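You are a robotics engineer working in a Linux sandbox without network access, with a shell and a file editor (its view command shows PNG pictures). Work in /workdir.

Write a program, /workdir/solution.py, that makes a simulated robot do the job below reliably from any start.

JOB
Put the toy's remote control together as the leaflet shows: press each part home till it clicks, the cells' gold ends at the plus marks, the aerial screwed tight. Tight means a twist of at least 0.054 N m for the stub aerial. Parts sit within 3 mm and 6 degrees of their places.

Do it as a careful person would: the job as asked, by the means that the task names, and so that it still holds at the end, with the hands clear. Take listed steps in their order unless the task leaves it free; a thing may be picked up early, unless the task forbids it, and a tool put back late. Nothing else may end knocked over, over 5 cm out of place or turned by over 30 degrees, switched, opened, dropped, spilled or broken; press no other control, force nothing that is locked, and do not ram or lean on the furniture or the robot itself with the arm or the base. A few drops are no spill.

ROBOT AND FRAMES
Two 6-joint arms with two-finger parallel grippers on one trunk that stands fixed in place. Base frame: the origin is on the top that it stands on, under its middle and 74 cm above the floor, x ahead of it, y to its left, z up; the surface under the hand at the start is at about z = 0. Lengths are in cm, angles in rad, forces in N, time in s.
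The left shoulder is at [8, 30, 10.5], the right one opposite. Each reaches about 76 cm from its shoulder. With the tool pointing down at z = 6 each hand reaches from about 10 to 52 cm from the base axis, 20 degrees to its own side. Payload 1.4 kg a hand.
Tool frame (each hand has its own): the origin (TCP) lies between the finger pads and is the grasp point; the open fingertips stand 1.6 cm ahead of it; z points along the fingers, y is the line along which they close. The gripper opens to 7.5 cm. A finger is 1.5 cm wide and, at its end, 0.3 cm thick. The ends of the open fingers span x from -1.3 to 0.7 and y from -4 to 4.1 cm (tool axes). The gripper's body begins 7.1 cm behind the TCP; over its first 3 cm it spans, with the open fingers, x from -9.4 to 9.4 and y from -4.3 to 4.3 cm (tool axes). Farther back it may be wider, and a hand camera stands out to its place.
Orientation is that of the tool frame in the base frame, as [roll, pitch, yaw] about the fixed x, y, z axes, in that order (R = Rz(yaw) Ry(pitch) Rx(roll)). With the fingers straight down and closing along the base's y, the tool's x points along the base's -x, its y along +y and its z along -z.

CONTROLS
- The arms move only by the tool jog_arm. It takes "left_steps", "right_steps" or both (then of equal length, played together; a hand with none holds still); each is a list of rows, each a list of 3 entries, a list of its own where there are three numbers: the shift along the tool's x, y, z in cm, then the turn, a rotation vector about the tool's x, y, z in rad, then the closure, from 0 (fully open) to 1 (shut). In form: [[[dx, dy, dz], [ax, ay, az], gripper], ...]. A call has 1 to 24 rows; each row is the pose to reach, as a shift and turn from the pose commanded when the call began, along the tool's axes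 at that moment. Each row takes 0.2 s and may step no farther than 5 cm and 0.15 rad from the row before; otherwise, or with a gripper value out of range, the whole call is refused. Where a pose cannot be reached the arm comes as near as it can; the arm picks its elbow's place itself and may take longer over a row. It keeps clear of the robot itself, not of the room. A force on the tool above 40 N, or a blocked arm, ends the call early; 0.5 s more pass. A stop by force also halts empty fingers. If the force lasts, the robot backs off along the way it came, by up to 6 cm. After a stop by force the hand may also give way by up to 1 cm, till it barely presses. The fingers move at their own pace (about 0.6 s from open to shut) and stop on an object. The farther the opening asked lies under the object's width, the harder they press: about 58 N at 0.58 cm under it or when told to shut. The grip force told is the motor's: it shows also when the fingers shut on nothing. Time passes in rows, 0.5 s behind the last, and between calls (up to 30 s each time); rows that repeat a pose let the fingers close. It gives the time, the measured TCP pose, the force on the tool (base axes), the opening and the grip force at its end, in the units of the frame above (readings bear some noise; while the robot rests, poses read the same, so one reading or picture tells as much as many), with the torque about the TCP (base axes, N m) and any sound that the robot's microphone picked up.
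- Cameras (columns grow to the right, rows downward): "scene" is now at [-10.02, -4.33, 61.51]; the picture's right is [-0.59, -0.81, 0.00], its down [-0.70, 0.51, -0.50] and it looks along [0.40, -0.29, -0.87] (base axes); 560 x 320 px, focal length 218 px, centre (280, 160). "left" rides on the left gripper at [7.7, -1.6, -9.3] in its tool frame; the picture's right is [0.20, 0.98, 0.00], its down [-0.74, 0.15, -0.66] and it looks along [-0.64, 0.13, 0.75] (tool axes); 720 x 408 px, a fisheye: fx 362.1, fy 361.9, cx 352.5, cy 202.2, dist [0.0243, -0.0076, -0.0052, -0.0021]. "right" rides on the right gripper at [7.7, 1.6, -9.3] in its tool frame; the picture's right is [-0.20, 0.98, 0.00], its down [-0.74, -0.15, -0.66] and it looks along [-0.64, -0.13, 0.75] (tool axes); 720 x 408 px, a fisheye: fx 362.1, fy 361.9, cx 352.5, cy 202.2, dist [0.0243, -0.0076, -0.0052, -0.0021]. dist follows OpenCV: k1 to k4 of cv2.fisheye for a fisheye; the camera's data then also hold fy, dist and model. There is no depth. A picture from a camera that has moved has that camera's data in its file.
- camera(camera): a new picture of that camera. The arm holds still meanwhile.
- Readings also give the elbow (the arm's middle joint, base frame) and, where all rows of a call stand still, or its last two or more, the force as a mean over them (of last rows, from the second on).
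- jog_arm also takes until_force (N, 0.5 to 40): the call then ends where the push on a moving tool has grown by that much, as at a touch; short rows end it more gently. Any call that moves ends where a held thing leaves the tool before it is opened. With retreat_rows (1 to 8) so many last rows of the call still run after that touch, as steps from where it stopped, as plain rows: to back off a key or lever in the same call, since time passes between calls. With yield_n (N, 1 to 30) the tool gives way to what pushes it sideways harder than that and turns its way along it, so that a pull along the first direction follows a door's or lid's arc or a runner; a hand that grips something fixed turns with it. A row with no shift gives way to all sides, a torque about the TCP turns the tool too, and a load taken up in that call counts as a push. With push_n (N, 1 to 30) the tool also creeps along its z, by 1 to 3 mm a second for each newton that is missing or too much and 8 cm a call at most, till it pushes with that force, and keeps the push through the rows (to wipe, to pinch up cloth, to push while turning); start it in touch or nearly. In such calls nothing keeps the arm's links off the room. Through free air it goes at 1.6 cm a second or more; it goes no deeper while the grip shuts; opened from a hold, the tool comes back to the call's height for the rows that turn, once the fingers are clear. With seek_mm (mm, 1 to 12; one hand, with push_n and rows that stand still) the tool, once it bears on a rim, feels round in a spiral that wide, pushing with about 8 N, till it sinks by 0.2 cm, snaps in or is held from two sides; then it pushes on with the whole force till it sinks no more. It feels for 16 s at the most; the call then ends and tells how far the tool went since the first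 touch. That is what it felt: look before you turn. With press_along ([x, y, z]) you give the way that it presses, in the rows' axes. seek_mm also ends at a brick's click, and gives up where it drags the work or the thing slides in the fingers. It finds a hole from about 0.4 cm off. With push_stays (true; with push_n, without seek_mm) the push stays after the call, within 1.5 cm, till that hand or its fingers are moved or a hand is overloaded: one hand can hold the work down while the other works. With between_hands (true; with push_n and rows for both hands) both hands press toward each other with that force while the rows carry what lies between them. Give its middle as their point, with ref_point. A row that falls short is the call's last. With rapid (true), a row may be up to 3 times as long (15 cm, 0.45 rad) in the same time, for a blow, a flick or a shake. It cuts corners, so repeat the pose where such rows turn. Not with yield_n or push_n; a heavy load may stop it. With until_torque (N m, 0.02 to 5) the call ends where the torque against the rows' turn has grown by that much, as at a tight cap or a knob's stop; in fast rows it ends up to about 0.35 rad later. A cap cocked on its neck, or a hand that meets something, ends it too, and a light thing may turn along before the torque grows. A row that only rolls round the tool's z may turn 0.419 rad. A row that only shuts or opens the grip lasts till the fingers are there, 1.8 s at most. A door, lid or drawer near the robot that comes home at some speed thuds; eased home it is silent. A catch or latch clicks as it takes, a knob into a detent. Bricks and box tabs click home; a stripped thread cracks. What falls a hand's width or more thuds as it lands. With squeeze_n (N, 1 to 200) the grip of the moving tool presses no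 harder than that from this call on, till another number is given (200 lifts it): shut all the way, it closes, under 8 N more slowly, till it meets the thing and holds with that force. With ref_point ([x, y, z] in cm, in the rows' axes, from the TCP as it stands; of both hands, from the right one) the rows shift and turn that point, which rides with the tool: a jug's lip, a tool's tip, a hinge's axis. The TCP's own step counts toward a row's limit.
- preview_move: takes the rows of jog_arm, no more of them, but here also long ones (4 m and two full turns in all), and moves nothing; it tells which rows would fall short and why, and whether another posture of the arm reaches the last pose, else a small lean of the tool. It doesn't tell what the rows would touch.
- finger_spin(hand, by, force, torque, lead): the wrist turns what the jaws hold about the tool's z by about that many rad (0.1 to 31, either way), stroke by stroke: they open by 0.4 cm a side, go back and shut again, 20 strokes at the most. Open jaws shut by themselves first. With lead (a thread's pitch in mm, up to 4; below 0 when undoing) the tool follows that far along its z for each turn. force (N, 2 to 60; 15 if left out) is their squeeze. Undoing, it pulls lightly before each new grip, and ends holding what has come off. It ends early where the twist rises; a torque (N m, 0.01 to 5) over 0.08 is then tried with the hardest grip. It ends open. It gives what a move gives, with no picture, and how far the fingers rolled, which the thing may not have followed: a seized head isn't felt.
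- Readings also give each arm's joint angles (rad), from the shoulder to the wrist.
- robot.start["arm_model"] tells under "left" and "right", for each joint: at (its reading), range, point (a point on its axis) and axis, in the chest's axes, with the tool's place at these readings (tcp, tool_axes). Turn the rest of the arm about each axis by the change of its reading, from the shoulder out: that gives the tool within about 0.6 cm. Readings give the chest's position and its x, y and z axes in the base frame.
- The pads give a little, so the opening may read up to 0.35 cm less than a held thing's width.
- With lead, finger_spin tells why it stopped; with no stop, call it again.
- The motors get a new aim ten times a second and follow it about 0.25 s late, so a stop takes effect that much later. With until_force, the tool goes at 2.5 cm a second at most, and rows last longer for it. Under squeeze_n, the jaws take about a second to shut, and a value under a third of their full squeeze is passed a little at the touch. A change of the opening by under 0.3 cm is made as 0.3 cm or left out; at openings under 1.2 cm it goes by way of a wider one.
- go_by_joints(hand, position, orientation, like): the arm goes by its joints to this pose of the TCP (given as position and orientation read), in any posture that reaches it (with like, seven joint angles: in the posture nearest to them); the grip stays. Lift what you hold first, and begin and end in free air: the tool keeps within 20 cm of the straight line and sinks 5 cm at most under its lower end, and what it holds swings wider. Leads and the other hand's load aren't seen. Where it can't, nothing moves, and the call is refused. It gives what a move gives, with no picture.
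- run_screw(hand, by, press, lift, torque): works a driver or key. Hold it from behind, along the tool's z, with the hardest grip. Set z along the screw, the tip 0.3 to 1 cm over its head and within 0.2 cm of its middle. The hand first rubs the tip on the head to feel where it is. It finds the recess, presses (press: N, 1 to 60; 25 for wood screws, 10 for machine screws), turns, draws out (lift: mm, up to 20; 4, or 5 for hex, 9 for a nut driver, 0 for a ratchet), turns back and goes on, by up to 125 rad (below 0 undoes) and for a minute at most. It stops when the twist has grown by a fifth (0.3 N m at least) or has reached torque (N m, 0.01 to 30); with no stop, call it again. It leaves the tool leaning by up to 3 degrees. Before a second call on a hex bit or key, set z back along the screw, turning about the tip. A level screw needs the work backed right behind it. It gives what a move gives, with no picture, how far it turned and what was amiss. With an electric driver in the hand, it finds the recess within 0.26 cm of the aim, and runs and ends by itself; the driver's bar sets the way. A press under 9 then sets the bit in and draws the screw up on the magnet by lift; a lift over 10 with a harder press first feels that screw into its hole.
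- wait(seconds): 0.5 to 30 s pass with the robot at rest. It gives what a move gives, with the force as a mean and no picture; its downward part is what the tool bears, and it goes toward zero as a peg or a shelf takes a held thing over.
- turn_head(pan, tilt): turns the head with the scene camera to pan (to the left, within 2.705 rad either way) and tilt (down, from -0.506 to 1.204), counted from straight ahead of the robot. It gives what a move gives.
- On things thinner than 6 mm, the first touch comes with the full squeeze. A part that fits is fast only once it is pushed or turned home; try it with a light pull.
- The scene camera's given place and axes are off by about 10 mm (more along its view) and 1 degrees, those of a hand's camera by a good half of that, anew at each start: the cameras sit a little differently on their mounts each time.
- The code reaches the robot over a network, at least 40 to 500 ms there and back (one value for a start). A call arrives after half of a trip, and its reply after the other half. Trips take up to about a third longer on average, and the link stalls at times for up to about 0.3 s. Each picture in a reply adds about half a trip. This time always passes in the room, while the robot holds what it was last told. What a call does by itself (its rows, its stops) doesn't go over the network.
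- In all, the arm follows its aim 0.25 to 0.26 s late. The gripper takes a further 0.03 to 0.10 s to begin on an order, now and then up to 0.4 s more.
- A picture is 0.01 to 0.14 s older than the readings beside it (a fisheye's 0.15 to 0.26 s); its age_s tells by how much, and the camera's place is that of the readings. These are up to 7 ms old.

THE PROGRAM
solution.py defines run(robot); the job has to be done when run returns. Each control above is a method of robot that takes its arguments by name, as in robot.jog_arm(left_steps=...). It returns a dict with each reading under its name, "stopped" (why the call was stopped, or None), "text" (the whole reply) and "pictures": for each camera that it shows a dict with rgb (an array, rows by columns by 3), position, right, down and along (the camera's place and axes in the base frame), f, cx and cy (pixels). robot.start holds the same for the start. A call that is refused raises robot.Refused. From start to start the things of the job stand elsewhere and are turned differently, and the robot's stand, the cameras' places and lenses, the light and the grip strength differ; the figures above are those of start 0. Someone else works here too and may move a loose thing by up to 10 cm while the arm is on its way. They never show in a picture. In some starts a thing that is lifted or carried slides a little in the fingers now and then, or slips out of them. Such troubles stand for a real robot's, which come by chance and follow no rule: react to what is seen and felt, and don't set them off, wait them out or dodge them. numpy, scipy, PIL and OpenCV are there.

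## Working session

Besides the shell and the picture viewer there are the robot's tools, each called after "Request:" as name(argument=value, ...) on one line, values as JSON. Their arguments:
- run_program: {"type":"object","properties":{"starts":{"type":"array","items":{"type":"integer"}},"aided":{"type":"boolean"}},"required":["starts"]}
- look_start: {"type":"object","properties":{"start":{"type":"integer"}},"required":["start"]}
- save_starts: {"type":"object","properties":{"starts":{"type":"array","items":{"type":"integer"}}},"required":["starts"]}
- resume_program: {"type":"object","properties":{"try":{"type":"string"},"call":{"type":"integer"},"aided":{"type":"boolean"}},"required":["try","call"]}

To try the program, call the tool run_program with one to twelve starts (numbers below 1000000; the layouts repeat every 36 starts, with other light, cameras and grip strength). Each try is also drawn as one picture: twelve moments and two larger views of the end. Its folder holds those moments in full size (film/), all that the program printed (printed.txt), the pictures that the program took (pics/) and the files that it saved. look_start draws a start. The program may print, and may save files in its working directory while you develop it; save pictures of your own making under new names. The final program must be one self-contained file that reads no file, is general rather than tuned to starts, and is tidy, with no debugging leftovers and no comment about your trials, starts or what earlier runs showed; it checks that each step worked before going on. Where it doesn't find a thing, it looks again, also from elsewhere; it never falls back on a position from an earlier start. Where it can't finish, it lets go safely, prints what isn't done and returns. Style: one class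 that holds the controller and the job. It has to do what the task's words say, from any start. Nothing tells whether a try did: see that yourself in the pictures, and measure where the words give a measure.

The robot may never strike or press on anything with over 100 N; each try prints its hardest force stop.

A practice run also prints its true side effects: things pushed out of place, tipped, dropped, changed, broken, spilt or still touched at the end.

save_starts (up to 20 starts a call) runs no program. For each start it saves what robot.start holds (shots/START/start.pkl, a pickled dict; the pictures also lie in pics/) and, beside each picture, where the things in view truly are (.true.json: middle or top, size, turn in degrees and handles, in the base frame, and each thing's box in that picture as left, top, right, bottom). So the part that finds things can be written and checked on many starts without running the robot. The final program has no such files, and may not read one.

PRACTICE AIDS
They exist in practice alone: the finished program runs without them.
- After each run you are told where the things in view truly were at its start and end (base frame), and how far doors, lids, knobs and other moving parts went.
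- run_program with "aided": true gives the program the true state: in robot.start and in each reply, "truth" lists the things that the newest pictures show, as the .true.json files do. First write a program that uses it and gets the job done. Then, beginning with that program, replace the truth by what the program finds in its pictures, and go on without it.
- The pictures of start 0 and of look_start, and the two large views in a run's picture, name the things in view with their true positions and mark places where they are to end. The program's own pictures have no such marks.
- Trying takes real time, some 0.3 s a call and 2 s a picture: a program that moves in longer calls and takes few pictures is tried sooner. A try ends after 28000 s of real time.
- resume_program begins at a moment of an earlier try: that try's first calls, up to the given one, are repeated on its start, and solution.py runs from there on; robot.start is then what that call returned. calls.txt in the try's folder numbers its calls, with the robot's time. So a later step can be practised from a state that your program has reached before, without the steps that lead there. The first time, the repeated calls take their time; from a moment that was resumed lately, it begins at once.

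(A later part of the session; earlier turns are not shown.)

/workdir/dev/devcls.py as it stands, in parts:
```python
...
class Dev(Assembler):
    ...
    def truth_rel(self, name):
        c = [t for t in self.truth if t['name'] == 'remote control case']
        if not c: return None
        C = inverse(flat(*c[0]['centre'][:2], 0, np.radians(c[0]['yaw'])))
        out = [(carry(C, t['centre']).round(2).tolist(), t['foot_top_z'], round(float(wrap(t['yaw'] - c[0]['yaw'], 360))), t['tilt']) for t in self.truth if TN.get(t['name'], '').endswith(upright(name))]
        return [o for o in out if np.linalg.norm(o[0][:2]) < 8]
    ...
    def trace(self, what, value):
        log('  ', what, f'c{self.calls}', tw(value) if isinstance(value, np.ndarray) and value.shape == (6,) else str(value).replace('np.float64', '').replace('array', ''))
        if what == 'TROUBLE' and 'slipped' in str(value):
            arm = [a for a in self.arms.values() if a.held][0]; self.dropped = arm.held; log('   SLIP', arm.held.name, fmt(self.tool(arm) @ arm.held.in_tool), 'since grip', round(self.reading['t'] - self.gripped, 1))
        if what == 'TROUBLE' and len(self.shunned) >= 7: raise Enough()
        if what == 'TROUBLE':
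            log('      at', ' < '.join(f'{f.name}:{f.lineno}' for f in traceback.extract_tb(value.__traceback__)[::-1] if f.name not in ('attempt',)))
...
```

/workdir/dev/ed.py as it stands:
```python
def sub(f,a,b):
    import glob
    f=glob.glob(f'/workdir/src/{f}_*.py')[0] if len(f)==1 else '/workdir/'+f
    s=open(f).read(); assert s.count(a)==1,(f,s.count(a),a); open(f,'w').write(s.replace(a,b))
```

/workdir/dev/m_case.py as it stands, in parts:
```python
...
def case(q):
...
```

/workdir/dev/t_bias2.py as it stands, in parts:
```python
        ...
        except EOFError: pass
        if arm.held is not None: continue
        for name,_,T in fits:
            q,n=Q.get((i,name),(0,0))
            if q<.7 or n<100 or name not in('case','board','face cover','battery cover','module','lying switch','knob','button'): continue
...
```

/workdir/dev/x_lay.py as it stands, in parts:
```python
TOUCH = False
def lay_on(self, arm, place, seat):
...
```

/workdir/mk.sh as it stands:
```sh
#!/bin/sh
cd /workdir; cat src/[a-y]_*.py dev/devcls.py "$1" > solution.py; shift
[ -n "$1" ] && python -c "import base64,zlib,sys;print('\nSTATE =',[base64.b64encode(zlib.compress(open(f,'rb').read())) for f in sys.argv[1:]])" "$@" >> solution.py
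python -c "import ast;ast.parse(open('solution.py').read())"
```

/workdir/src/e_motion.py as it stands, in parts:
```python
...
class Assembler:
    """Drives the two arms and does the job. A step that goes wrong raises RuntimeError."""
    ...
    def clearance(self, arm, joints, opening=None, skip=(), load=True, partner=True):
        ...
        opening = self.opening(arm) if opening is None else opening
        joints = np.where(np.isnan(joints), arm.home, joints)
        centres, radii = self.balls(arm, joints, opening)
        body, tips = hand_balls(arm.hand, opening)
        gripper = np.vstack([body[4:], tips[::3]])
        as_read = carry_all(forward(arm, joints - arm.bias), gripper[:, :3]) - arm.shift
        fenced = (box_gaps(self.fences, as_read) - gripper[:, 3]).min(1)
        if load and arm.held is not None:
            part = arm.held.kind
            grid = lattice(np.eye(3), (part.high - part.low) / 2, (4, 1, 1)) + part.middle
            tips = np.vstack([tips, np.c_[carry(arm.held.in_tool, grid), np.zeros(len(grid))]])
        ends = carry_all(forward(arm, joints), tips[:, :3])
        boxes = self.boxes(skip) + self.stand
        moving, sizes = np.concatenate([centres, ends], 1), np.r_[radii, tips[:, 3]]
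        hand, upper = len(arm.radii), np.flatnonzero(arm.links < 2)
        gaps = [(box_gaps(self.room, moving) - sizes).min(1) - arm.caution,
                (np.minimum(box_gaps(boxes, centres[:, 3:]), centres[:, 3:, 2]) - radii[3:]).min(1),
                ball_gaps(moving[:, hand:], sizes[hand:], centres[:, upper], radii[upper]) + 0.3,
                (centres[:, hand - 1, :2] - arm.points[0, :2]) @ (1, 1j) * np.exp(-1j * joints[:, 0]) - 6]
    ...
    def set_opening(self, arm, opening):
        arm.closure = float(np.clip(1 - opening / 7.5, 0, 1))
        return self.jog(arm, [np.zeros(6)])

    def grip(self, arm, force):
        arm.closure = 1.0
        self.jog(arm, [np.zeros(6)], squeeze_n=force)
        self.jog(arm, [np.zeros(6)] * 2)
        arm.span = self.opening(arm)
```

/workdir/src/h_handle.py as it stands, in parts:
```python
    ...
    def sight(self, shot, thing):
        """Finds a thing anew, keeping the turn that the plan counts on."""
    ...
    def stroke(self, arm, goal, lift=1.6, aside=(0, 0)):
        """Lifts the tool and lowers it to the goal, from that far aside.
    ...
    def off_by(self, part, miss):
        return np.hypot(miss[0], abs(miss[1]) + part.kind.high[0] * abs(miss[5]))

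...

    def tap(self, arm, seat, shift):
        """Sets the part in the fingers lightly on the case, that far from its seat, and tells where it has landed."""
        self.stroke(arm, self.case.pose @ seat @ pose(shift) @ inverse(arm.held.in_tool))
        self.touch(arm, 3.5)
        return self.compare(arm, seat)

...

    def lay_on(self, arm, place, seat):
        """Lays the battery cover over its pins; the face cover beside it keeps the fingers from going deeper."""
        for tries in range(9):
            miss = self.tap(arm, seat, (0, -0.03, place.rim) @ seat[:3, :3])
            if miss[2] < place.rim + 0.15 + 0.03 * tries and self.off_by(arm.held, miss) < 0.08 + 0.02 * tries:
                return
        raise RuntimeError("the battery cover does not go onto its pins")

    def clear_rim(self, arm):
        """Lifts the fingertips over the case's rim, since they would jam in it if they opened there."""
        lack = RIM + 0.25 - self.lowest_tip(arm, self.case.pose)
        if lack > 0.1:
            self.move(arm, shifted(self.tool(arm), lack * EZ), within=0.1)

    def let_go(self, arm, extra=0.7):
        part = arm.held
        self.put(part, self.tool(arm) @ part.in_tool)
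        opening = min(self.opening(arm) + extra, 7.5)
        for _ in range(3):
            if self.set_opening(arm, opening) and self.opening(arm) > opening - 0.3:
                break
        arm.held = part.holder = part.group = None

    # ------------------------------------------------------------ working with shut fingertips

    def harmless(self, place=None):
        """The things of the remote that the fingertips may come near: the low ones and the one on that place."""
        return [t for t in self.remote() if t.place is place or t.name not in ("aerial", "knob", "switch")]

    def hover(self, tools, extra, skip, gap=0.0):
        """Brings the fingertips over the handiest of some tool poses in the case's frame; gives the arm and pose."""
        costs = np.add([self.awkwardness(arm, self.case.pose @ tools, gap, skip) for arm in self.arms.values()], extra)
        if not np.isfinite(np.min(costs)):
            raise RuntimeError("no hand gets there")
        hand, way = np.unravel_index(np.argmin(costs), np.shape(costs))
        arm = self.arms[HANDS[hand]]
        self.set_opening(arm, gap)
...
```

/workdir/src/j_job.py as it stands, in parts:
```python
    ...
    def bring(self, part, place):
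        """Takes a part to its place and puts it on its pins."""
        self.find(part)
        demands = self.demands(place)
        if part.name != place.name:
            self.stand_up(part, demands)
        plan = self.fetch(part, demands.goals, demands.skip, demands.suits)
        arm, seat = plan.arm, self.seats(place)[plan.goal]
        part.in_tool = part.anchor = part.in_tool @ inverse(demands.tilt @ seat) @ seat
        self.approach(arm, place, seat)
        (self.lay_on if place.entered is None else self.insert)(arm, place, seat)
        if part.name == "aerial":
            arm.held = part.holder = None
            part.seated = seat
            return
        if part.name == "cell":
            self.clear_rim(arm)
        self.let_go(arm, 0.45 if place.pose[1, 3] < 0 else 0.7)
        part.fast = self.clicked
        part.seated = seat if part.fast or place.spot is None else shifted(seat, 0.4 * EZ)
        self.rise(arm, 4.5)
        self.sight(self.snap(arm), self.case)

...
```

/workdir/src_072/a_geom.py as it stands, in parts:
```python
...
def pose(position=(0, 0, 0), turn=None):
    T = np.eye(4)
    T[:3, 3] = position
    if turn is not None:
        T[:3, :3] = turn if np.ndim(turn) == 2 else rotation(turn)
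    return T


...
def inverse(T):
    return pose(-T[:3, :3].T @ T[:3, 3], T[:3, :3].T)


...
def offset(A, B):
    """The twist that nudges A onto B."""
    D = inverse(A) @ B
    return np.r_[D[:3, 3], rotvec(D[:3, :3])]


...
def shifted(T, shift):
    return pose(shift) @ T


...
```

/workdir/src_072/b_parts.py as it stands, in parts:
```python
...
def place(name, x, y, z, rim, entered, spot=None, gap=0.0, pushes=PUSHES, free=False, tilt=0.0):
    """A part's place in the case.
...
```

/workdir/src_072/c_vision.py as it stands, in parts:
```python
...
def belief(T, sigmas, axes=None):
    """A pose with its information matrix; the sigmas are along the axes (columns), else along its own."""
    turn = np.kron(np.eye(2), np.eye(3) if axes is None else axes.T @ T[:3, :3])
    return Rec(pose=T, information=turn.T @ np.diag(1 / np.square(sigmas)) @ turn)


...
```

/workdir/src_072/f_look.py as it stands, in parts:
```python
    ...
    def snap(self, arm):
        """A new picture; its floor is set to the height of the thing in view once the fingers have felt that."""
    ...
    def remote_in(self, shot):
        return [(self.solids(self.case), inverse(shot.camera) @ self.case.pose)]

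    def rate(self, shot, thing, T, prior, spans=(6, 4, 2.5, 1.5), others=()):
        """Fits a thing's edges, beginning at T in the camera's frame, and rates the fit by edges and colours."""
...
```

Request:
resume_program(try="runs/062_start191", call=1024, aided=true)

```text
start 191: the program ran to its end; ended at 1591 s after 94 calls; force stops 0; side effects: none; picture: runs/073_start191/film.png
truly, at the start (base frame, cm): remote control case middle [22.9, 5.6, 1.7], turned 3.0 degrees; battery cell middle [17.4, 19.7, 0.7], turned -22.0 degrees; battery cell middle [14.7, 24.4, 0.7], turned 160.0 degrees; circuit board middle [37.3, 21.3, 2.0], turned -125.0 degrees; lever switch middle [31.1, -3.8, 1.0], turned 107.0 degrees; lever switch middle [19.0, -15.3, 1.0], turned 163.0 degrees; radio module middle [17.8, -19.8, 0.5], turned 111.0 degrees; face cover middle [31.2, -32.1, 0.7], turned 16.0 degrees; lever knob middle [30.2, -15.8, 0.6], turned 153.0 degrees; lever knob middle [39.7, -38.9, 0.6], turned 100.0 degrees; stub aerial middle [28.3, 19.2, 4.2], turned -125.0 degrees; battery cover middle [45.0, -11.3, 0.6], turned -115.0 degrees; parts rest middle [34.1, 22.3, 0.8], turned -125.0 degrees; remote control leaflet middle [61.5, -3.8, 13.3], turned -91.0 degrees; core pin holder middle [31.0, 71.5, 1.0], turned -90.0 degrees
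truly, at the end (base frame, cm): remote control case middle [25.2, 12.8, 1.7], turned -58.0 degrees; horn button middle [26.2, 13.5, 2.2], turned 134.0 degrees; lever switch middle [28.4, 10.0, 2.7], turned -148.0 degrees; lever switch middle [24.0, 16.9, 2.7], turned -57.0 degrees; face cover middle [26.2, 13.5, 1.9], turned -58.0 degrees; lever knob middle [28.4, 10.0, 3.9], turned -114.0 degrees; lever knob middle [24.0, 16.9, 3.9], turned 56.0 degrees; stub aerial middle [29.9, 7.7, 6.3], turned -177.0 degrees; battery cover middle [23.6, 11.8, 1.8], turned 122.0 degrees; parts rest middle [34.4, 22.4, 0.8], turned -126.0 degrees; core pin holder middle [31.0, 71.5, 1.0], turned -90.0 degrees; remote control leaflet middle [61.5, -3.8, 13.3], turned -91.0 degrees
ENOUGH
```

```bash
cd /workdir && cat > dev/xl.sh <<'E'
#!/bin/sh
for r in "$@"; do f=$(ls -d /workdir/runs/$(printf %03d $r)_*)/log.txt; echo "== $f"; grep -E "plan|TAP|aim|OPEN|UP|RESULT|touch|TROUBLE|heard|AGAIN|DONE|shoved|drop" $f | cut -c1-130 | sed 's/  */ /g'; done
E
chmod +x dev/xl.sh; dev/xl.sh 73
```

```text
== /workdir/runs/073_start191/log.txt
 plan c1027 ('battery cover', 'right', (1.8000000000000003), (0.0), ([24., -2.]))
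 touch c1036 32.55 1.42 0.19 -177.69 22.91 -58.37 F -0.1 -0.1 3.9 o 4.0
 touch c1044 11.61 -8.29 0.1 -0.15 -0.67 55.73 F 0.4 -0.1 3.8 o 2.26
 plan c1048 ('battery cover', 'left', (0.6000000000000001), (0.0), None)
 touch c1060 10.36 -11.05 -0.0 -179.97 11.93 -123.59 F -0.9 1.3 6.2 o 3.94
 TAP c1078 0.06 -2.31 1.88 -1.15 0.44 0.31 F -2.6 -0.2 16.0 o 2.26
 aim [0. 0.15 0.75] case moved [-0.0, 0.09, -0.02] [0.3, 0.4, 0.1]
 TAP c1080 0.06 -2.16 1.85 -1.01 0.7 0.13 F -1.2 -1.4 14.4 o 2.26
 aim [-0.02 0.15 0.75] case moved [0.01, 0.07, 0.06] [-0.1, -0.3, -0.3]
 TAP c1082 -0.22 -2.09 1.87 0.26 0.52 0.91 F -3.2 -1.3 13.7 o 2.26
 aim [-0.05 0.15 0.75] case moved [-0.02, 0.24, -0.0] [-0.2, -0.2, -1.0]
 TAP c1084 0.45 -1.93 1.96 0.37 -0.58 0.01 F -2.8 -0.3 11.9 o 2.26
 aim [0.04 0.15 0.75] case moved [-0.05, 0.23, -0.0] [0.2, 0.2, -0.7]
 TAP c1086 0.24 -1.94 2.04 -0.47 0.61 0.0 F -2.1 -2.5 12.0 o 2.26
 aim [-0.14 0.15 0.75] case moved [-0.13, 0.1, -0.02] [0.0, -0.1, 0.2]
 TAP c1088 -0.14 -2.01 2.17 -0.96 0.76 -0.1 F -2.0 -0.6 13.0 o 2.26
 aim [-0.23 0.15 0.75] case moved [-0.02, 0.17, -0.07] [0.9, -0.1, 0.3]
 TAP c1090 -0.17 -2.04 2.08 -0.65 1.14 -0.0 F -4.5 0.2 14.5 o 2.26
 aim [-0.18 0.15 0.75] case moved [0.01, 0.03, 0.04] [-0.3, -0.2, -0.2]
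 TAP c1092 -0.13 -2.01 2.05 -0.75 0.09 -0.05 F -6.0 -0.8 19.3 o 2.26
 aim [-0.11 0.15 0.75] case moved [-0.04, -0.05, 0.07] [-0.5, 0.2, 0.1]
 TAP c1094 -0.18 -2.05 2.15 -1.17 -0.11 -0.06 F -6.0 -1.0 20.0 o 2.26
 aim [-0.06 0.15 0.75] case moved [0.06, 0.07, -0.1] [0.5, -0.0, 0.0]
 TAP c1096 -0.2 -2.02 2.1 1.57 0.45 0.37 F -7.8 0.0 20.3 o 2.26
 aim [0.01 0.15 0.75] case moved [-0.04, -0.02, -0.05] [-0.5, 0.3, -0.2]
 OPEN case moved [-0.02, 0.0, -0.01] [-0.4, 0.1, -0.1] truth [([0.05, -1.94, 2.1], [1.2, 3.0], -180, 3)]
 OPEN fit 0.88 0.75 319 [-0.04, 0.09, 0.26] [6.8, 2.0, 0.4]
 OPEN fit 0.86 0.75 316 [-0.01, 0.09, 0.25] [6.5, 2.1, 0.4]
 UP fit 0.96 0.81 253 [0.02, 0.12, 0.14] [4.7, 0.9, -0.1]
 UP fit 0.96 0.81 254 [-0.01, 0.11, 0.15] [4.8, 0.8, -0.1]
 UP truth [([-0.08, -1.83, 2.0], [1.3, 2.6], -180, 0)]
 touch c1113 -0.56 -1.79 2.64 -179.81 8.79 -0.02 F 1.3 2.7 4.4 o 0.0
 !! c1116 None ['heard: snap']
 RESULT True
```

```bash
cd /workdir && sed -i 's/^TOUCH = False/TOUCH = True/' dev/x_lay.py && cat > dev/mkl.sh <<'E'
#!/bin/sh
cd /workdir; ./mk.sh $1 runs/062_start191/state1024.pkl runs/062_start184/state846.pkl runs/049_start161/state1053.pkl runs/049_start167/state878.pkl runs/049_start157/state937.pkl runs/049_start162/state887.pkl
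E
chmod +x dev/mkl.sh; dev/mkl.sh dev/x_lay.py
```

```text
(no output)
```

Request:
resume_program(try="runs/062_start191", call=1024, aided=true)

```text
start 191: the program ran to its end; ended at 1588 s after 90 calls; force stops 0; side effects: none; picture: runs/074_start191/film.png
truly, at the start (base frame, cm): remote control case middle [22.9, 5.6, 1.7], turned 3.0 degrees; battery cell middle [17.4, 19.7, 0.7], turned -22.0 degrees; battery cell middle [14.7, 24.4, 0.7], turned 160.0 degrees; circuit board middle [37.3, 21.3, 2.0], turned -125.0 degrees; lever switch middle [31.1, -3.8, 1.0], turned 107.0 degrees; lever switch middle [19.0, -15.3, 1.0], turned 163.0 degrees; radio module middle [17.8, -19.8, 0.5], turned 111.0 degrees; face cover middle [31.2, -32.1, 0.7], turned 16.0 degrees; lever knob middle [30.2, -15.8, 0.6], turned 153.0 degrees; lever knob middle [39.7, -38.9, 0.6], turned 100.0 degrees; stub aerial middle [28.3, 19.2, 4.2], turned -125.0 degrees; battery cover middle [45.0, -11.3, 0.6], turned -115.0 degrees; parts rest middle [34.1, 22.3, 0.8], turned -125.0 degrees; remote control leaflet middle [61.5, -3.8, 13.3], turned -91.0 degrees; core pin holder middle [31.0, 71.5, 1.0], turned -90.0 degrees
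truly, at the end (base frame, cm): remote control case middle [24.7, 12.2, 1.7], turned -56.0 degrees; horn button middle [25.7, 12.9, 2.2], turned 137.0 degrees; lever switch middle [28.0, 9.5, 2.7], turned -146.0 degrees; lever switch middle [23.4, 16.3, 2.7], turned -55.0 degrees; face cover middle [25.7, 12.9, 1.9], turned -56.0 degrees; lever knob middle [28.0, 9.5, 3.9], turned -112.0 degrees; lever knob middle [23.4, 16.3, 3.9], turned 58.0 degrees; stub aerial middle [29.6, 7.3, 6.3], turned -175.0 degrees; battery cover middle [23.2, 11.2, 1.8], turned 124.0 degrees; parts rest middle [34.1, 22.3, 0.8], turned -125.0 degrees; core pin holder middle [31.0, 71.5, 1.0], turned -90.0 degrees; remote control leaflet middle [61.5, -3.8, 13.3], turned -91.0 degrees
ENOUGH
```

Request:
resume_program(try="runs/049_start161", call=1053, aided=true)

```text
start 161: the program ran to its end; ended at 1951 s after 87 calls; force stops 0; side effects: none; picture: runs/075_start161/film.png
truly, at the start (base frame, cm): remote control case middle [24.6, 6.8, 1.7], turned 153.0 degrees; horn button middle [18.9, -6.3, 0.9], turned 147.0 degrees; battery cell middle [20.3, 21.2, 0.7], turned 61.0 degrees; battery cell middle [23.6, 29.2, 0.7], turned -92.0 degrees; circuit board middle [38.9, 23.8, 2.0], turned -124.0 degrees; lever switch middle [9.4, 0.9, 1.0], turned -127.0 degrees; lever switch middle [37.4, -7.8, 1.0], turned -53.0 degrees; radio module middle [-3.0, -18.6, 0.5], turned -91.0 degrees; face cover middle [22.9, -26.4, 0.7], turned -139.0 degrees; lever knob middle [41.9, 0.0, 0.6], turned 156.0 degrees; lever knob middle [32.2, -6.0, 0.6], turned 45.0 degrees; stub aerial middle [30.0, 21.6, 4.2], turned -124.0 degrees; battery cover middle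 [6.7, -12.5, 0.6], turned 136.0 degrees; parts rest middle [35.7, 24.7, 0.8], turned -124.0 degrees; remote control leaflet middle [56.9, 6.2, 13.3], turned -89.0 degrees
truly, at the end (base frame, cm): remote control case middle [23.7, 4.4, 1.7], turned 139.0 degrees; horn button middle [23.0, 3.6, 2.2], turned -101.0 degrees; battery cell middle [22.9, 7.7, 1.4], turned 140.0 degrees; battery cell middle [27.1, 4.0, 1.4], turned 139.0 degrees; lever switch middle [19.9, 6.3, 2.7], turned -131.0 degrees; lever switch middle [26.1, 0.9, 2.7], turned -40.0 degrees; face cover middle [23.0, 3.5, 1.9], turned 139.0 degrees; lever knob middle [26.1, 0.9, 3.9], turned -37.0 degrees; lever knob middle [19.9, 6.3, 3.9], turned -147.0 degrees; stub aerial middle [17.8, 8.0, 6.3], turned 80.0 degrees; battery cover middle [25.0, 5.9, 1.8], turned -41.0 degrees; parts rest middle [35.7, 24.7, 0.8], turned -124.0 degrees; remote control leaflet middle [56.9, 6.2, 13.3], turned -89.0 degrees
ENOUGH
```

```bash
cd /workdir && dev/xl.sh 74 75
```

```text
== /workdir/runs/074_start191/log.txt
 plan c1027 ('battery cover', 'right', (1.8000000000000003), (0.0), ([24., -2.]))
 touch c1036 32.64 1.31 0.21 -177.34 23.12 -58.25 F 0.8 -0.4 2.9 o 4.0
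 touch c1044 11.59 -8.26 0.04 -0.23 -0.7 55.55 F 0.4 0.4 4.7 o 2.26
 plan c1049 ('battery cover', 'left', (0.6000000000000001), (0.0), None)
 touch c1058 10.28 -11.02 0.06 179.73 11.56 -124.28 F -1.1 0.8 3.2 o 3.94
 touch c1072 0.06 -1.87 1.8 0.43 0.14 0.14 F 0.0 -0.2 4.8 o 2.26
 TAP c1073 0.05 -1.91 1.78 0.28 0.16 -0.03 F 0.0 -0.2 4.8 o 2.26
 aim [0. 0.15 0.75] case moved [0.0, 0.03, 0.01] [-0.1, -0.0, 0.1]
 touch c1076 0.12 -1.85 1.78 -0.48 -0.09 0.1 F -0.5 -1.4 5.1 o 2.26
 TAP c1077 0.14 -1.91 1.82 -0.37 -0.13 0.04 F -0.5 -1.4 5.1 o 2.26
 aim [-0.02 0.15 0.75] case moved [-0.02, 0.06, -0.04] [0.1, 0.1, 0.0]
 touch c1079 -0.15 -1.91 1.82 -0.2 0.1 -0.04 F -0.3 -0.7 4.2 o 2.26
 TAP c1080 -0.15 -1.92 1.79 -0.18 0.12 -0.08 F -0.3 -0.7 4.2 o 2.26
 aim [-0.08 0.15 0.75] case moved [0.01, 0.01, 0.02] [0.0, -0.0, 0.0]
 touch c1082 -0.17 -1.86 1.82 -0.17 0.01 -0.25 F -0.1 -1.1 4.2 o 2.26
 TAP c1083 -0.16 -1.91 1.8 -0.25 0.13 -0.02 F -0.1 -1.1 4.2 o 2.26
 aim [-0.02 0.15 0.75] case moved [-0.0, 0.05, 0.03] [-0.0, -0.1, -0.3]
 touch c1085 0.0 -1.86 1.77 -0.03 0.14 -0.09 F -1.6 -1.7 5.3 o 2.26
 TAP c1086 -0.01 -1.92 1.84 -0.47 0.05 -0.09 F -1.6 -1.7 5.3 o 2.26
 aim [0.05 0.15 0.75] case moved [-0.0, 0.07, -0.04] [0.5, 0.1, 0.0]
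 OPEN case moved [0.01, -0.01, 0.02] [-0.4, 0.2, -0.1] truth [([-0.01, -1.8, 2.0], [1.3, 2.6], -180, 0)]
 OPEN fit 0.87 0.77 351 [-0.07, 0.12, 0.18] [4.9, 0.8, 0.1]
 OPEN fit 0.86 0.77 350 [-0.07, 0.12, 0.18] [4.9, 0.8, 0.1]
 UP fit 0.96 0.85 250 [-0.06, 0.06, 0.18] [2.9, 0.7, 0.0]
 UP fit 0.96 0.85 248 [-0.06, 0.06, 0.18] [3.0, 0.7, 0.0]
 UP truth [([-0.01, -1.8, 2.0], [1.3, 2.6], -180, 0)]
 touch c1109 -0.62 -2.06 2.67 179.98 8.45 -0.02 F -0.1 1.1 3.2 o 0.0
 !! c1112 None ['heard: snap']
 RESULT True
== /workdir/runs/075_start161/log.txt
 plan c1056 ('battery cover', 'right', (0.6000000000000001), (0.0), None)
 touch c1065 -0.9 24.21 0.53 178.96 12.74 176.6 F 0.2 -0.5 2.7 o 4.0
 TROUBLE c1071 the battery cover has slipped out
 plan c1077 ('battery cover', 'right', (2.313718408701258), (1.7481057049753987e-13), None)
 touch c1087 -3.41 24.38 0.09 179.12 1.41 178.6 F -0.4 -0.2 5.3 o 4.0
 touch c1106 0.09 -2.2 1.8 -0.84 0.1 0.08 F 0.2 0.9 3.3 o 2.27
 TAP c1107 0.05 -2.18 1.82 -0.58 0.18 0.05 F 0.2 0.9 3.3 o 2.27
 aim [0. 0.15 0.75] case moved [0.06, -0.0, 0.01] [-0.1, -0.1, -0.1]
 touch c1109 -0.04 -1.98 1.96 -0.57 -0.33 -0.08 F 0.9 1.4 2.9 o 2.27
 TAP c1110 -0.0 -1.99 1.93 -0.47 -0.14 -0.11 F 0.9 1.4 2.9 o 2.27
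 aim [-0.02 0.15 0.75] case moved [-0.05, -0.0, 0.0] [0.1, 0.0, 0.1]
 touch c1112 -0.04 -1.79 1.92 0.32 0.06 -0.16 F 1.5 1.1 3.8 o 2.27
 TAP c1113 -0.06 -1.9 1.92 0.34 0.27 0.04 F 1.5 1.1 3.8 o 2.27
 aim [-0.02 0.15 0.75] case moved [-0.01, 0.12, -0.01] [-0.0, 0.0, -0.2]
 touch c1115 0.01 -1.85 1.94 -0.27 0.08 0.3 F 1.7 0.3 4.4 o 2.27
 TAP c1116 -0.07 -1.92 1.93 -0.17 0.11 0.07 F 1.7 0.3 4.4 o 2.27
 aim [0.01 0.15 0.75] case moved [0.08, 0.07, 0.01] [0.0, -0.0, 0.2]
 touch c1118 -0.03 -1.85 1.89 -0.57 -0.07 -0.03 F 0.7 -0.3 3.9 o 2.27
 TAP c1119 -0.06 -1.91 1.93 -0.57 0.24 -0.04 F 0.7 -0.3 3.9 o 2.27
 aim [0.04 0.15 0.75] case moved [0.03, 0.06, -0.04] [-0.1, -0.0, 0.0]
 OPEN case moved [-0.01, -0.01, 0.06] [0.0, 0.1, -0.2] truth [([0.0, -1.98, 2.0], [1.3, 2.6], -180, 0)]
 OPEN fit 0.87 0.77 354 [0.04, 0.1, 0.22] [3.4, -0.2, -0.1]
 OPEN fit 0.87 0.77 355 [0.04, 0.1, 0.23] [3.4, -0.2, -0.1]
 UP fit 0.67 0.71 218 [-0.06, 0.11, 0.05] [2.3, 0.4, 0.2]
 UP fit 0.73 0.73 218 [-0.07, 0.1, 0.04] [1.6, 0.4, 0.2]
 UP truth [([0.0, -1.98, 2.0], [1.3, 2.6], -180, 0)]
 touch c1134 -0.16 -1.94 2.51 179.77 -0.47 0.08 F 0.2 0.2 3.9 o 0.0
 !! c1137 None ['heard: snap']
 RESULT True
```

```bash
cd /workdir && python - <<'E'
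exec(open('dev/ed.py').read())
sub('h','''    def tap(self, arm, seat, shift):
''','''    def tap(self, arm, seat, shift, aside=(0, 0)):
''')
sub('h','''        self.stroke(arm, self.case.pose @ seat @ pose(shift) @ inverse(arm.held.in_tool))
''','''        self.stroke(arm, self.case.pose @ seat @ pose(shift) @ inverse(arm.held.in_tool), aside=aside)
''')
s=open('src/h_handle.py').read()
a=s.index('    def lay_on('); b=s.index('    def clear_rim(')
s=s[:a]+'''    def lay_on(self, arm, place, seat):
        """Lays the battery cover over its pins, as deep as the face cover lets the fingers go, and drops it on them.

        It comes down at a slant and meets the face cover's side, which sets it straight.
        """
        part, height = arm.held, place.rim
        for tries in range(14):
            inward = -0.15 if height > place.rim + 0.45 else 0.15
            miss = self.tap(arm, seat, (0, inward, place.rim) @ seat[:3, :3], -0.8 * self.case.pose[:2, 1])
            height = miss[2]
            low, straight = height < place.rim + 0.2 + 0.02 * tries, self.off_by(part, miss) < 0.08 + 0.01 * tries
            if low and straight and self.drops(arm, seat):
                return
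        raise RuntimeError("the battery cover does not go onto its pins")

    def drops(self, arm, seat):
        """Opens the fingers a little and tells whether the part has sunk onto its pins; if not, grips it again."""
        part, span = arm.held, arm.span
        self.let_go(arm, 0.45)
        part.seated = shifted(seat, 0.4 * EZ)
        shot = self.snap(arm)
        self.sight(shot, self.case)
        T = inverse(shot.camera) @ self.case.pose @ part.seated
        prior = belief(T, (0.1, 0.1, 0.3, 0.15, 0.03, 0.02))
        found = self.rate(shot, part, T, prior, (10, 6, 4, 2.5, 1.5), self.remote_in(shot))
        self.trace("drop", (round(found.quality, 2), offset(T, found.pose).round(2)))
        if offset(T, found.pose)[2] < 0.02:
            return True
        self.grip(arm, GRIP)
        if abs(arm.span - span) > 0.3:
            self.set_opening(arm, span + 0.45)
            return True
        arm.held, part.holder, part.seated = part, arm.hand, None
        return False

'''+s[b:]
open('src/h_handle.py','w').write(s)
sub('j','''        self.let_go(arm, 0.45 if place.pose[1, 3] < 0 else 0.7)
''','''        if arm.held is not None:
            self.let_go(arm, 0.45 if part.name == "cell" else 0.7)
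''')
E
grep -n "def put" -A22 src/f_look.py src/*.py | head -40; grep -n "def tumble" -A22 src/i_find.py
```

```text
src/f_look.py:271:    def put(self, thing, T):
src/f_look.py-272-        thing.pose = T
src/f_look.py-273-        if thing is self.case:
src/f_look.py-274-            for part in self.things:
src/f_look.py-275-                if part.seated is not None:
src/f_look.py-276-                    part.pose = T @ part.seated
src/f_look.py-277-
src/f_look.py-278-    def viewpoints(self, arm, point, distance, headings, leans):
src/f_look.py-279-        """Tool poses from which the camera has the point just beyond the fingertips."""
src/f_look.py-280-        sight = arm.mount[:3, :3] @ unit((0, -0.22, 1))
src/f_look.py-281-        bearing = np.arctan2(*(point - arm.points[0])[1::-1])
src/f_look.py-282-        poses = []
src/f_look.py-283-        for heading, lean in zip(headings, leans):
src/f_look.py-284-            turn = rotation(bearing * EZ) @ rotation((lean[0], -lean[1], 0)) @ rotation(heading * EZ) @ DOWN
src/f_look.py-285-            poses.append(pose(point - turn @ (sight * distance + arm.mount[:3, 3]), turn))
src/f_look.py-286-        return np.array(poses)
src/f_look.py-287-
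src/f_look.py-288-    def vantage(self, arm, point, distance=20, heading=0.0, lean=(0.0, 0.1)):
src/f_look.py-289-        """The clear pose for a look at the point that is nearest to the one asked, or None."""
src/f_look.py-290-        options = np.array([(h, side, ahead) for h in np.arange(-1.8, 1.9, 0.45) for side in (0, -0.3, 0.3, -0.6, 0.6)
src/f_look.py-291-                            for ahead in (-0.7, -0.5, -0.3, -0.1, 0.1, 0.3, 0.5, 0.75)])
src/f_look.py-292-        poses = self.viewpoints(arm, point, distance, options[:, 0], options[:, 1:])
src/f_look.py-293-        joints = backward(arm, poses)
--
src/f_look.py:271:    def put(self, thing, T):
src/f_look.py-272-        thing.pose = T
src/f_look.py-273-        if thing is self.case:
src/f_look.py-274-            for part in self.things:
src/f_look.py-275-                if part.seated is not None:
src/f_look.py-276-                    part.pose = T @ part.seated
src/f_look.py-277-
src/f_look.py-278-    def viewpoints(self, arm, point, distance, headings, leans):
src/f_look.py-279-        """Tool poses from which the camera has the point just beyond the fingertips."""
src/f_look.py-280-        sight = arm.mount[:3, :3] @ unit((0, -0.22, 1))
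src/f_look.py-281-        bearing = np.arctan2(*(point - arm.points[0])[1::-1])
src/f_look.py-282-        poses = []
src/f_look.py-283-        for heading, lean in zip(headings, leans):
src/f_look.py-284-            turn = rotation(bearing * EZ) @ rotation((lean[0], -lean[1], 0)) @ rotation(heading * EZ) @ DOWN
src/f_look.py-285-            poses.append(pose(point - turn @ (sight * distance + arm.mount[:3, 3]), turn))
src/f_look.py-286-        return np.array(poses)
87:    def tumble(self, thing):
88-        """Allows that a part lies in another way than it did."""
89-        if thing.place is not None:
90-            thing.seated, thing.tumbled, thing.trust = None, True, 0.0
91-
92-    def inspect(self, thing):
93-        """Looks at a thing from close by, if need be from several sides; unless it shows there, its pose is forgotten.
94-
95-        Where no camera gets near, a good earlier sighting will do for the first try.
96-        """
97-        near, far = self.nearest_arms(thing.pose[:2, 3])
98-        sightings, believed = 0, thing.trust > SURE and not self.shunned
99-        for arm, view in ((near, {}), (near, dict(distance=28, heading=1.0)), (far, dict(distance=26)),
100-                          (near, dict(distance=28, heading=-1.0)), (near, dict(distance=22, heading=0.5))):
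101-            if not self.aim(arm, carry(thing.pose, (0, 0, 0.5)), **view):
102-                continue
103-            believed = False
104-            if self.locate(self.snap(arm), thing, 3.0, 0.3, anywhere=True):
105-                sightings += 1
106-                if thing.trust > SURE or sightings == 3:
107-                    thing.tumbled = False
108-                    return True
109-            elif not sightings:
```

```bash
cd /workdir && python - <<'E'
exec(open('dev/ed.py').read())
sub('h','''        part, span = arm.held, arm.span
        self.let_go(arm, 0.45)
''','''        part = arm.held
        self.let_go(arm, 0.45)
''')
sub('h','''        if abs(arm.span - span) > 0.3:
            self.set_opening(arm, span + 0.45)
            return True
        arm.held, part.holder, part.seated = part, arm.hand, None
        return False
''','''        if arm.span > 0.5:
            arm.held, part.holder, part.seated = part, arm.hand, None
        return arm.held is None
''')
E
cat > dev/x_lay.py <<'E'
def lay_on(self, arm, place, seat):
    for k in range(3):
        self.tap(arm, seat, (0.3, 0.15, place.rim) @ seat[:3, :3], -0.8 * self.case.pose[:2, 1])
    r = self.drops(arm, seat)
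    log('   OPEN forced', r, self.truth_rel('battery cover'))
    if not r: Assembler.lay_on(self, arm, place, seat)
Dev.lay_on = lay_on
E
dev/mkl.sh dev/x_lay.py
```

```text
(no output)
```

Request:
resume_program(try="runs/062_start191", call=1024, aided=true)

```text
start 191: the program ran to its end; ended at 2560 s after 717 calls; force stops 0; side effects: none; picture: runs/076_start191/film.png
truly, at the start (base frame, cm): remote control case middle [22.9, 5.6, 1.7], turned 3.0 degrees; battery cell middle [17.4, 19.7, 0.7], turned -22.0 degrees; battery cell middle [14.7, 24.4, 0.7], turned 160.0 degrees; circuit board middle [37.3, 21.3, 2.0], turned -125.0 degrees; lever switch middle [31.1, -3.8, 1.0], turned 107.0 degrees; lever switch middle [19.0, -15.3, 1.0], turned 163.0 degrees; radio module middle [17.8, -19.8, 0.5], turned 111.0 degrees; face cover middle [31.2, -32.1, 0.7], turned 16.0 degrees; lever knob middle [30.2, -15.8, 0.6], turned 153.0 degrees; lever knob middle [39.7, -38.9, 0.6], turned 100.0 degrees; stub aerial middle [28.3, 19.2, 4.2], turned -125.0 degrees; battery cover middle [45.0, -11.3, 0.6], turned -115.0 degrees; parts rest middle [34.1, 22.3, 0.8], turned -125.0 degrees; remote control leaflet middle [61.5, -3.8, 13.3], turned -91.0 degrees; core pin holder middle [31.0, 71.5, 1.0], turned -90.0 degrees
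truly, at the end (base frame, cm): remote control case middle [15.3, -4.5, 1.7], turned 31.0 degrees; horn button middle [14.7, -3.5, 2.2], turned -134.0 degrees; battery cell middle [18.7, -4.6, 1.3], turned 31.0 degrees; battery cell middle [13.9, -7.5, 1.3], turned 32.0 degrees; lever switch middle [18.2, -1.3, 2.7], turned -59.0 degrees; face cover middle [14.7, -3.4, 1.9], turned 32.0 degrees; lever knob middle [18.2, -1.3, 3.9], turned -25.0 degrees; stub aerial middle [20.5, 0.1, 6.3], turned -87.0 degrees; battery cover middle [17.8, -8.5, 0.6], turned -148.0 degrees; parts rest middle [34.5, 22.5, 0.8], turned -126.0 degrees; remote control leaflet middle [61.5, -3.8, 13.3], turned -91.0 degrees
ENOUGH
```

Request:
resume_program(try="runs/049_start161", call=1053, aided=true)

```text
start 161: the program ran to its end; ended at 2461 s after 430 calls; force stops 0; side effects: none; picture: runs/077_start161/film.png
truly, at the start (base frame, cm): remote control case middle [24.6, 6.8, 1.7], turned 153.0 degrees; horn button middle [18.9, -6.3, 0.9], turned 147.0 degrees; battery cell middle [20.3, 21.2, 0.7], turned 61.0 degrees; battery cell middle [23.6, 29.2, 0.7], turned -92.0 degrees; circuit board middle [38.9, 23.8, 2.0], turned -124.0 degrees; lever switch middle [9.4, 0.9, 1.0], turned -127.0 degrees; lever switch middle [37.4, -7.8, 1.0], turned -53.0 degrees; radio module middle [-3.0, -18.6, 0.5], turned -91.0 degrees; face cover middle [22.9, -26.4, 0.7], turned -139.0 degrees; lever knob middle [41.9, 0.0, 0.6], turned 156.0 degrees; lever knob middle [32.2, -6.0, 0.6], turned 45.0 degrees; stub aerial middle [30.0, 21.6, 4.2], turned -124.0 degrees; battery cover middle [6.7, -12.5, 0.6], turned 136.0 degrees; parts rest middle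 [35.7, 24.7, 0.8], turned -124.0 degrees; remote control leaflet middle [56.9, 6.2, 13.3], turned -89.0 degrees
truly, at the end (base frame, cm): remote control case middle [22.9, 3.7, 1.7], turned 139.0 degrees; horn button middle [22.2, 2.9, 2.2], turned -101.0 degrees; battery cell middle [22.1, 7.0, 1.4], turned 140.0 degrees; battery cell middle [26.3, 3.3, 1.3], turned 139.0 degrees; lever switch middle [19.1, 5.5, 2.7], turned -131.0 degrees; lever switch middle [25.3, 0.2, 2.7], turned -40.0 degrees; face cover middle [22.2, 2.8, 1.9], turned 139.0 degrees; lever knob middle [25.3, 0.2, 3.9], turned -36.0 degrees; lever knob middle [19.1, 5.5, 3.9], turned -147.0 degrees; stub aerial middle [17.0, 7.2, 6.3], turned 80.0 degrees; battery cover middle [26.2, 6.8, 0.6], turned 139.0 degrees; parts rest middle [35.7, 24.7, 0.8], turned -124.0 degrees; remote control leaflet middle [56.9, 6.2, 13.3], turned -89.0 degrees
ENOUGH
```

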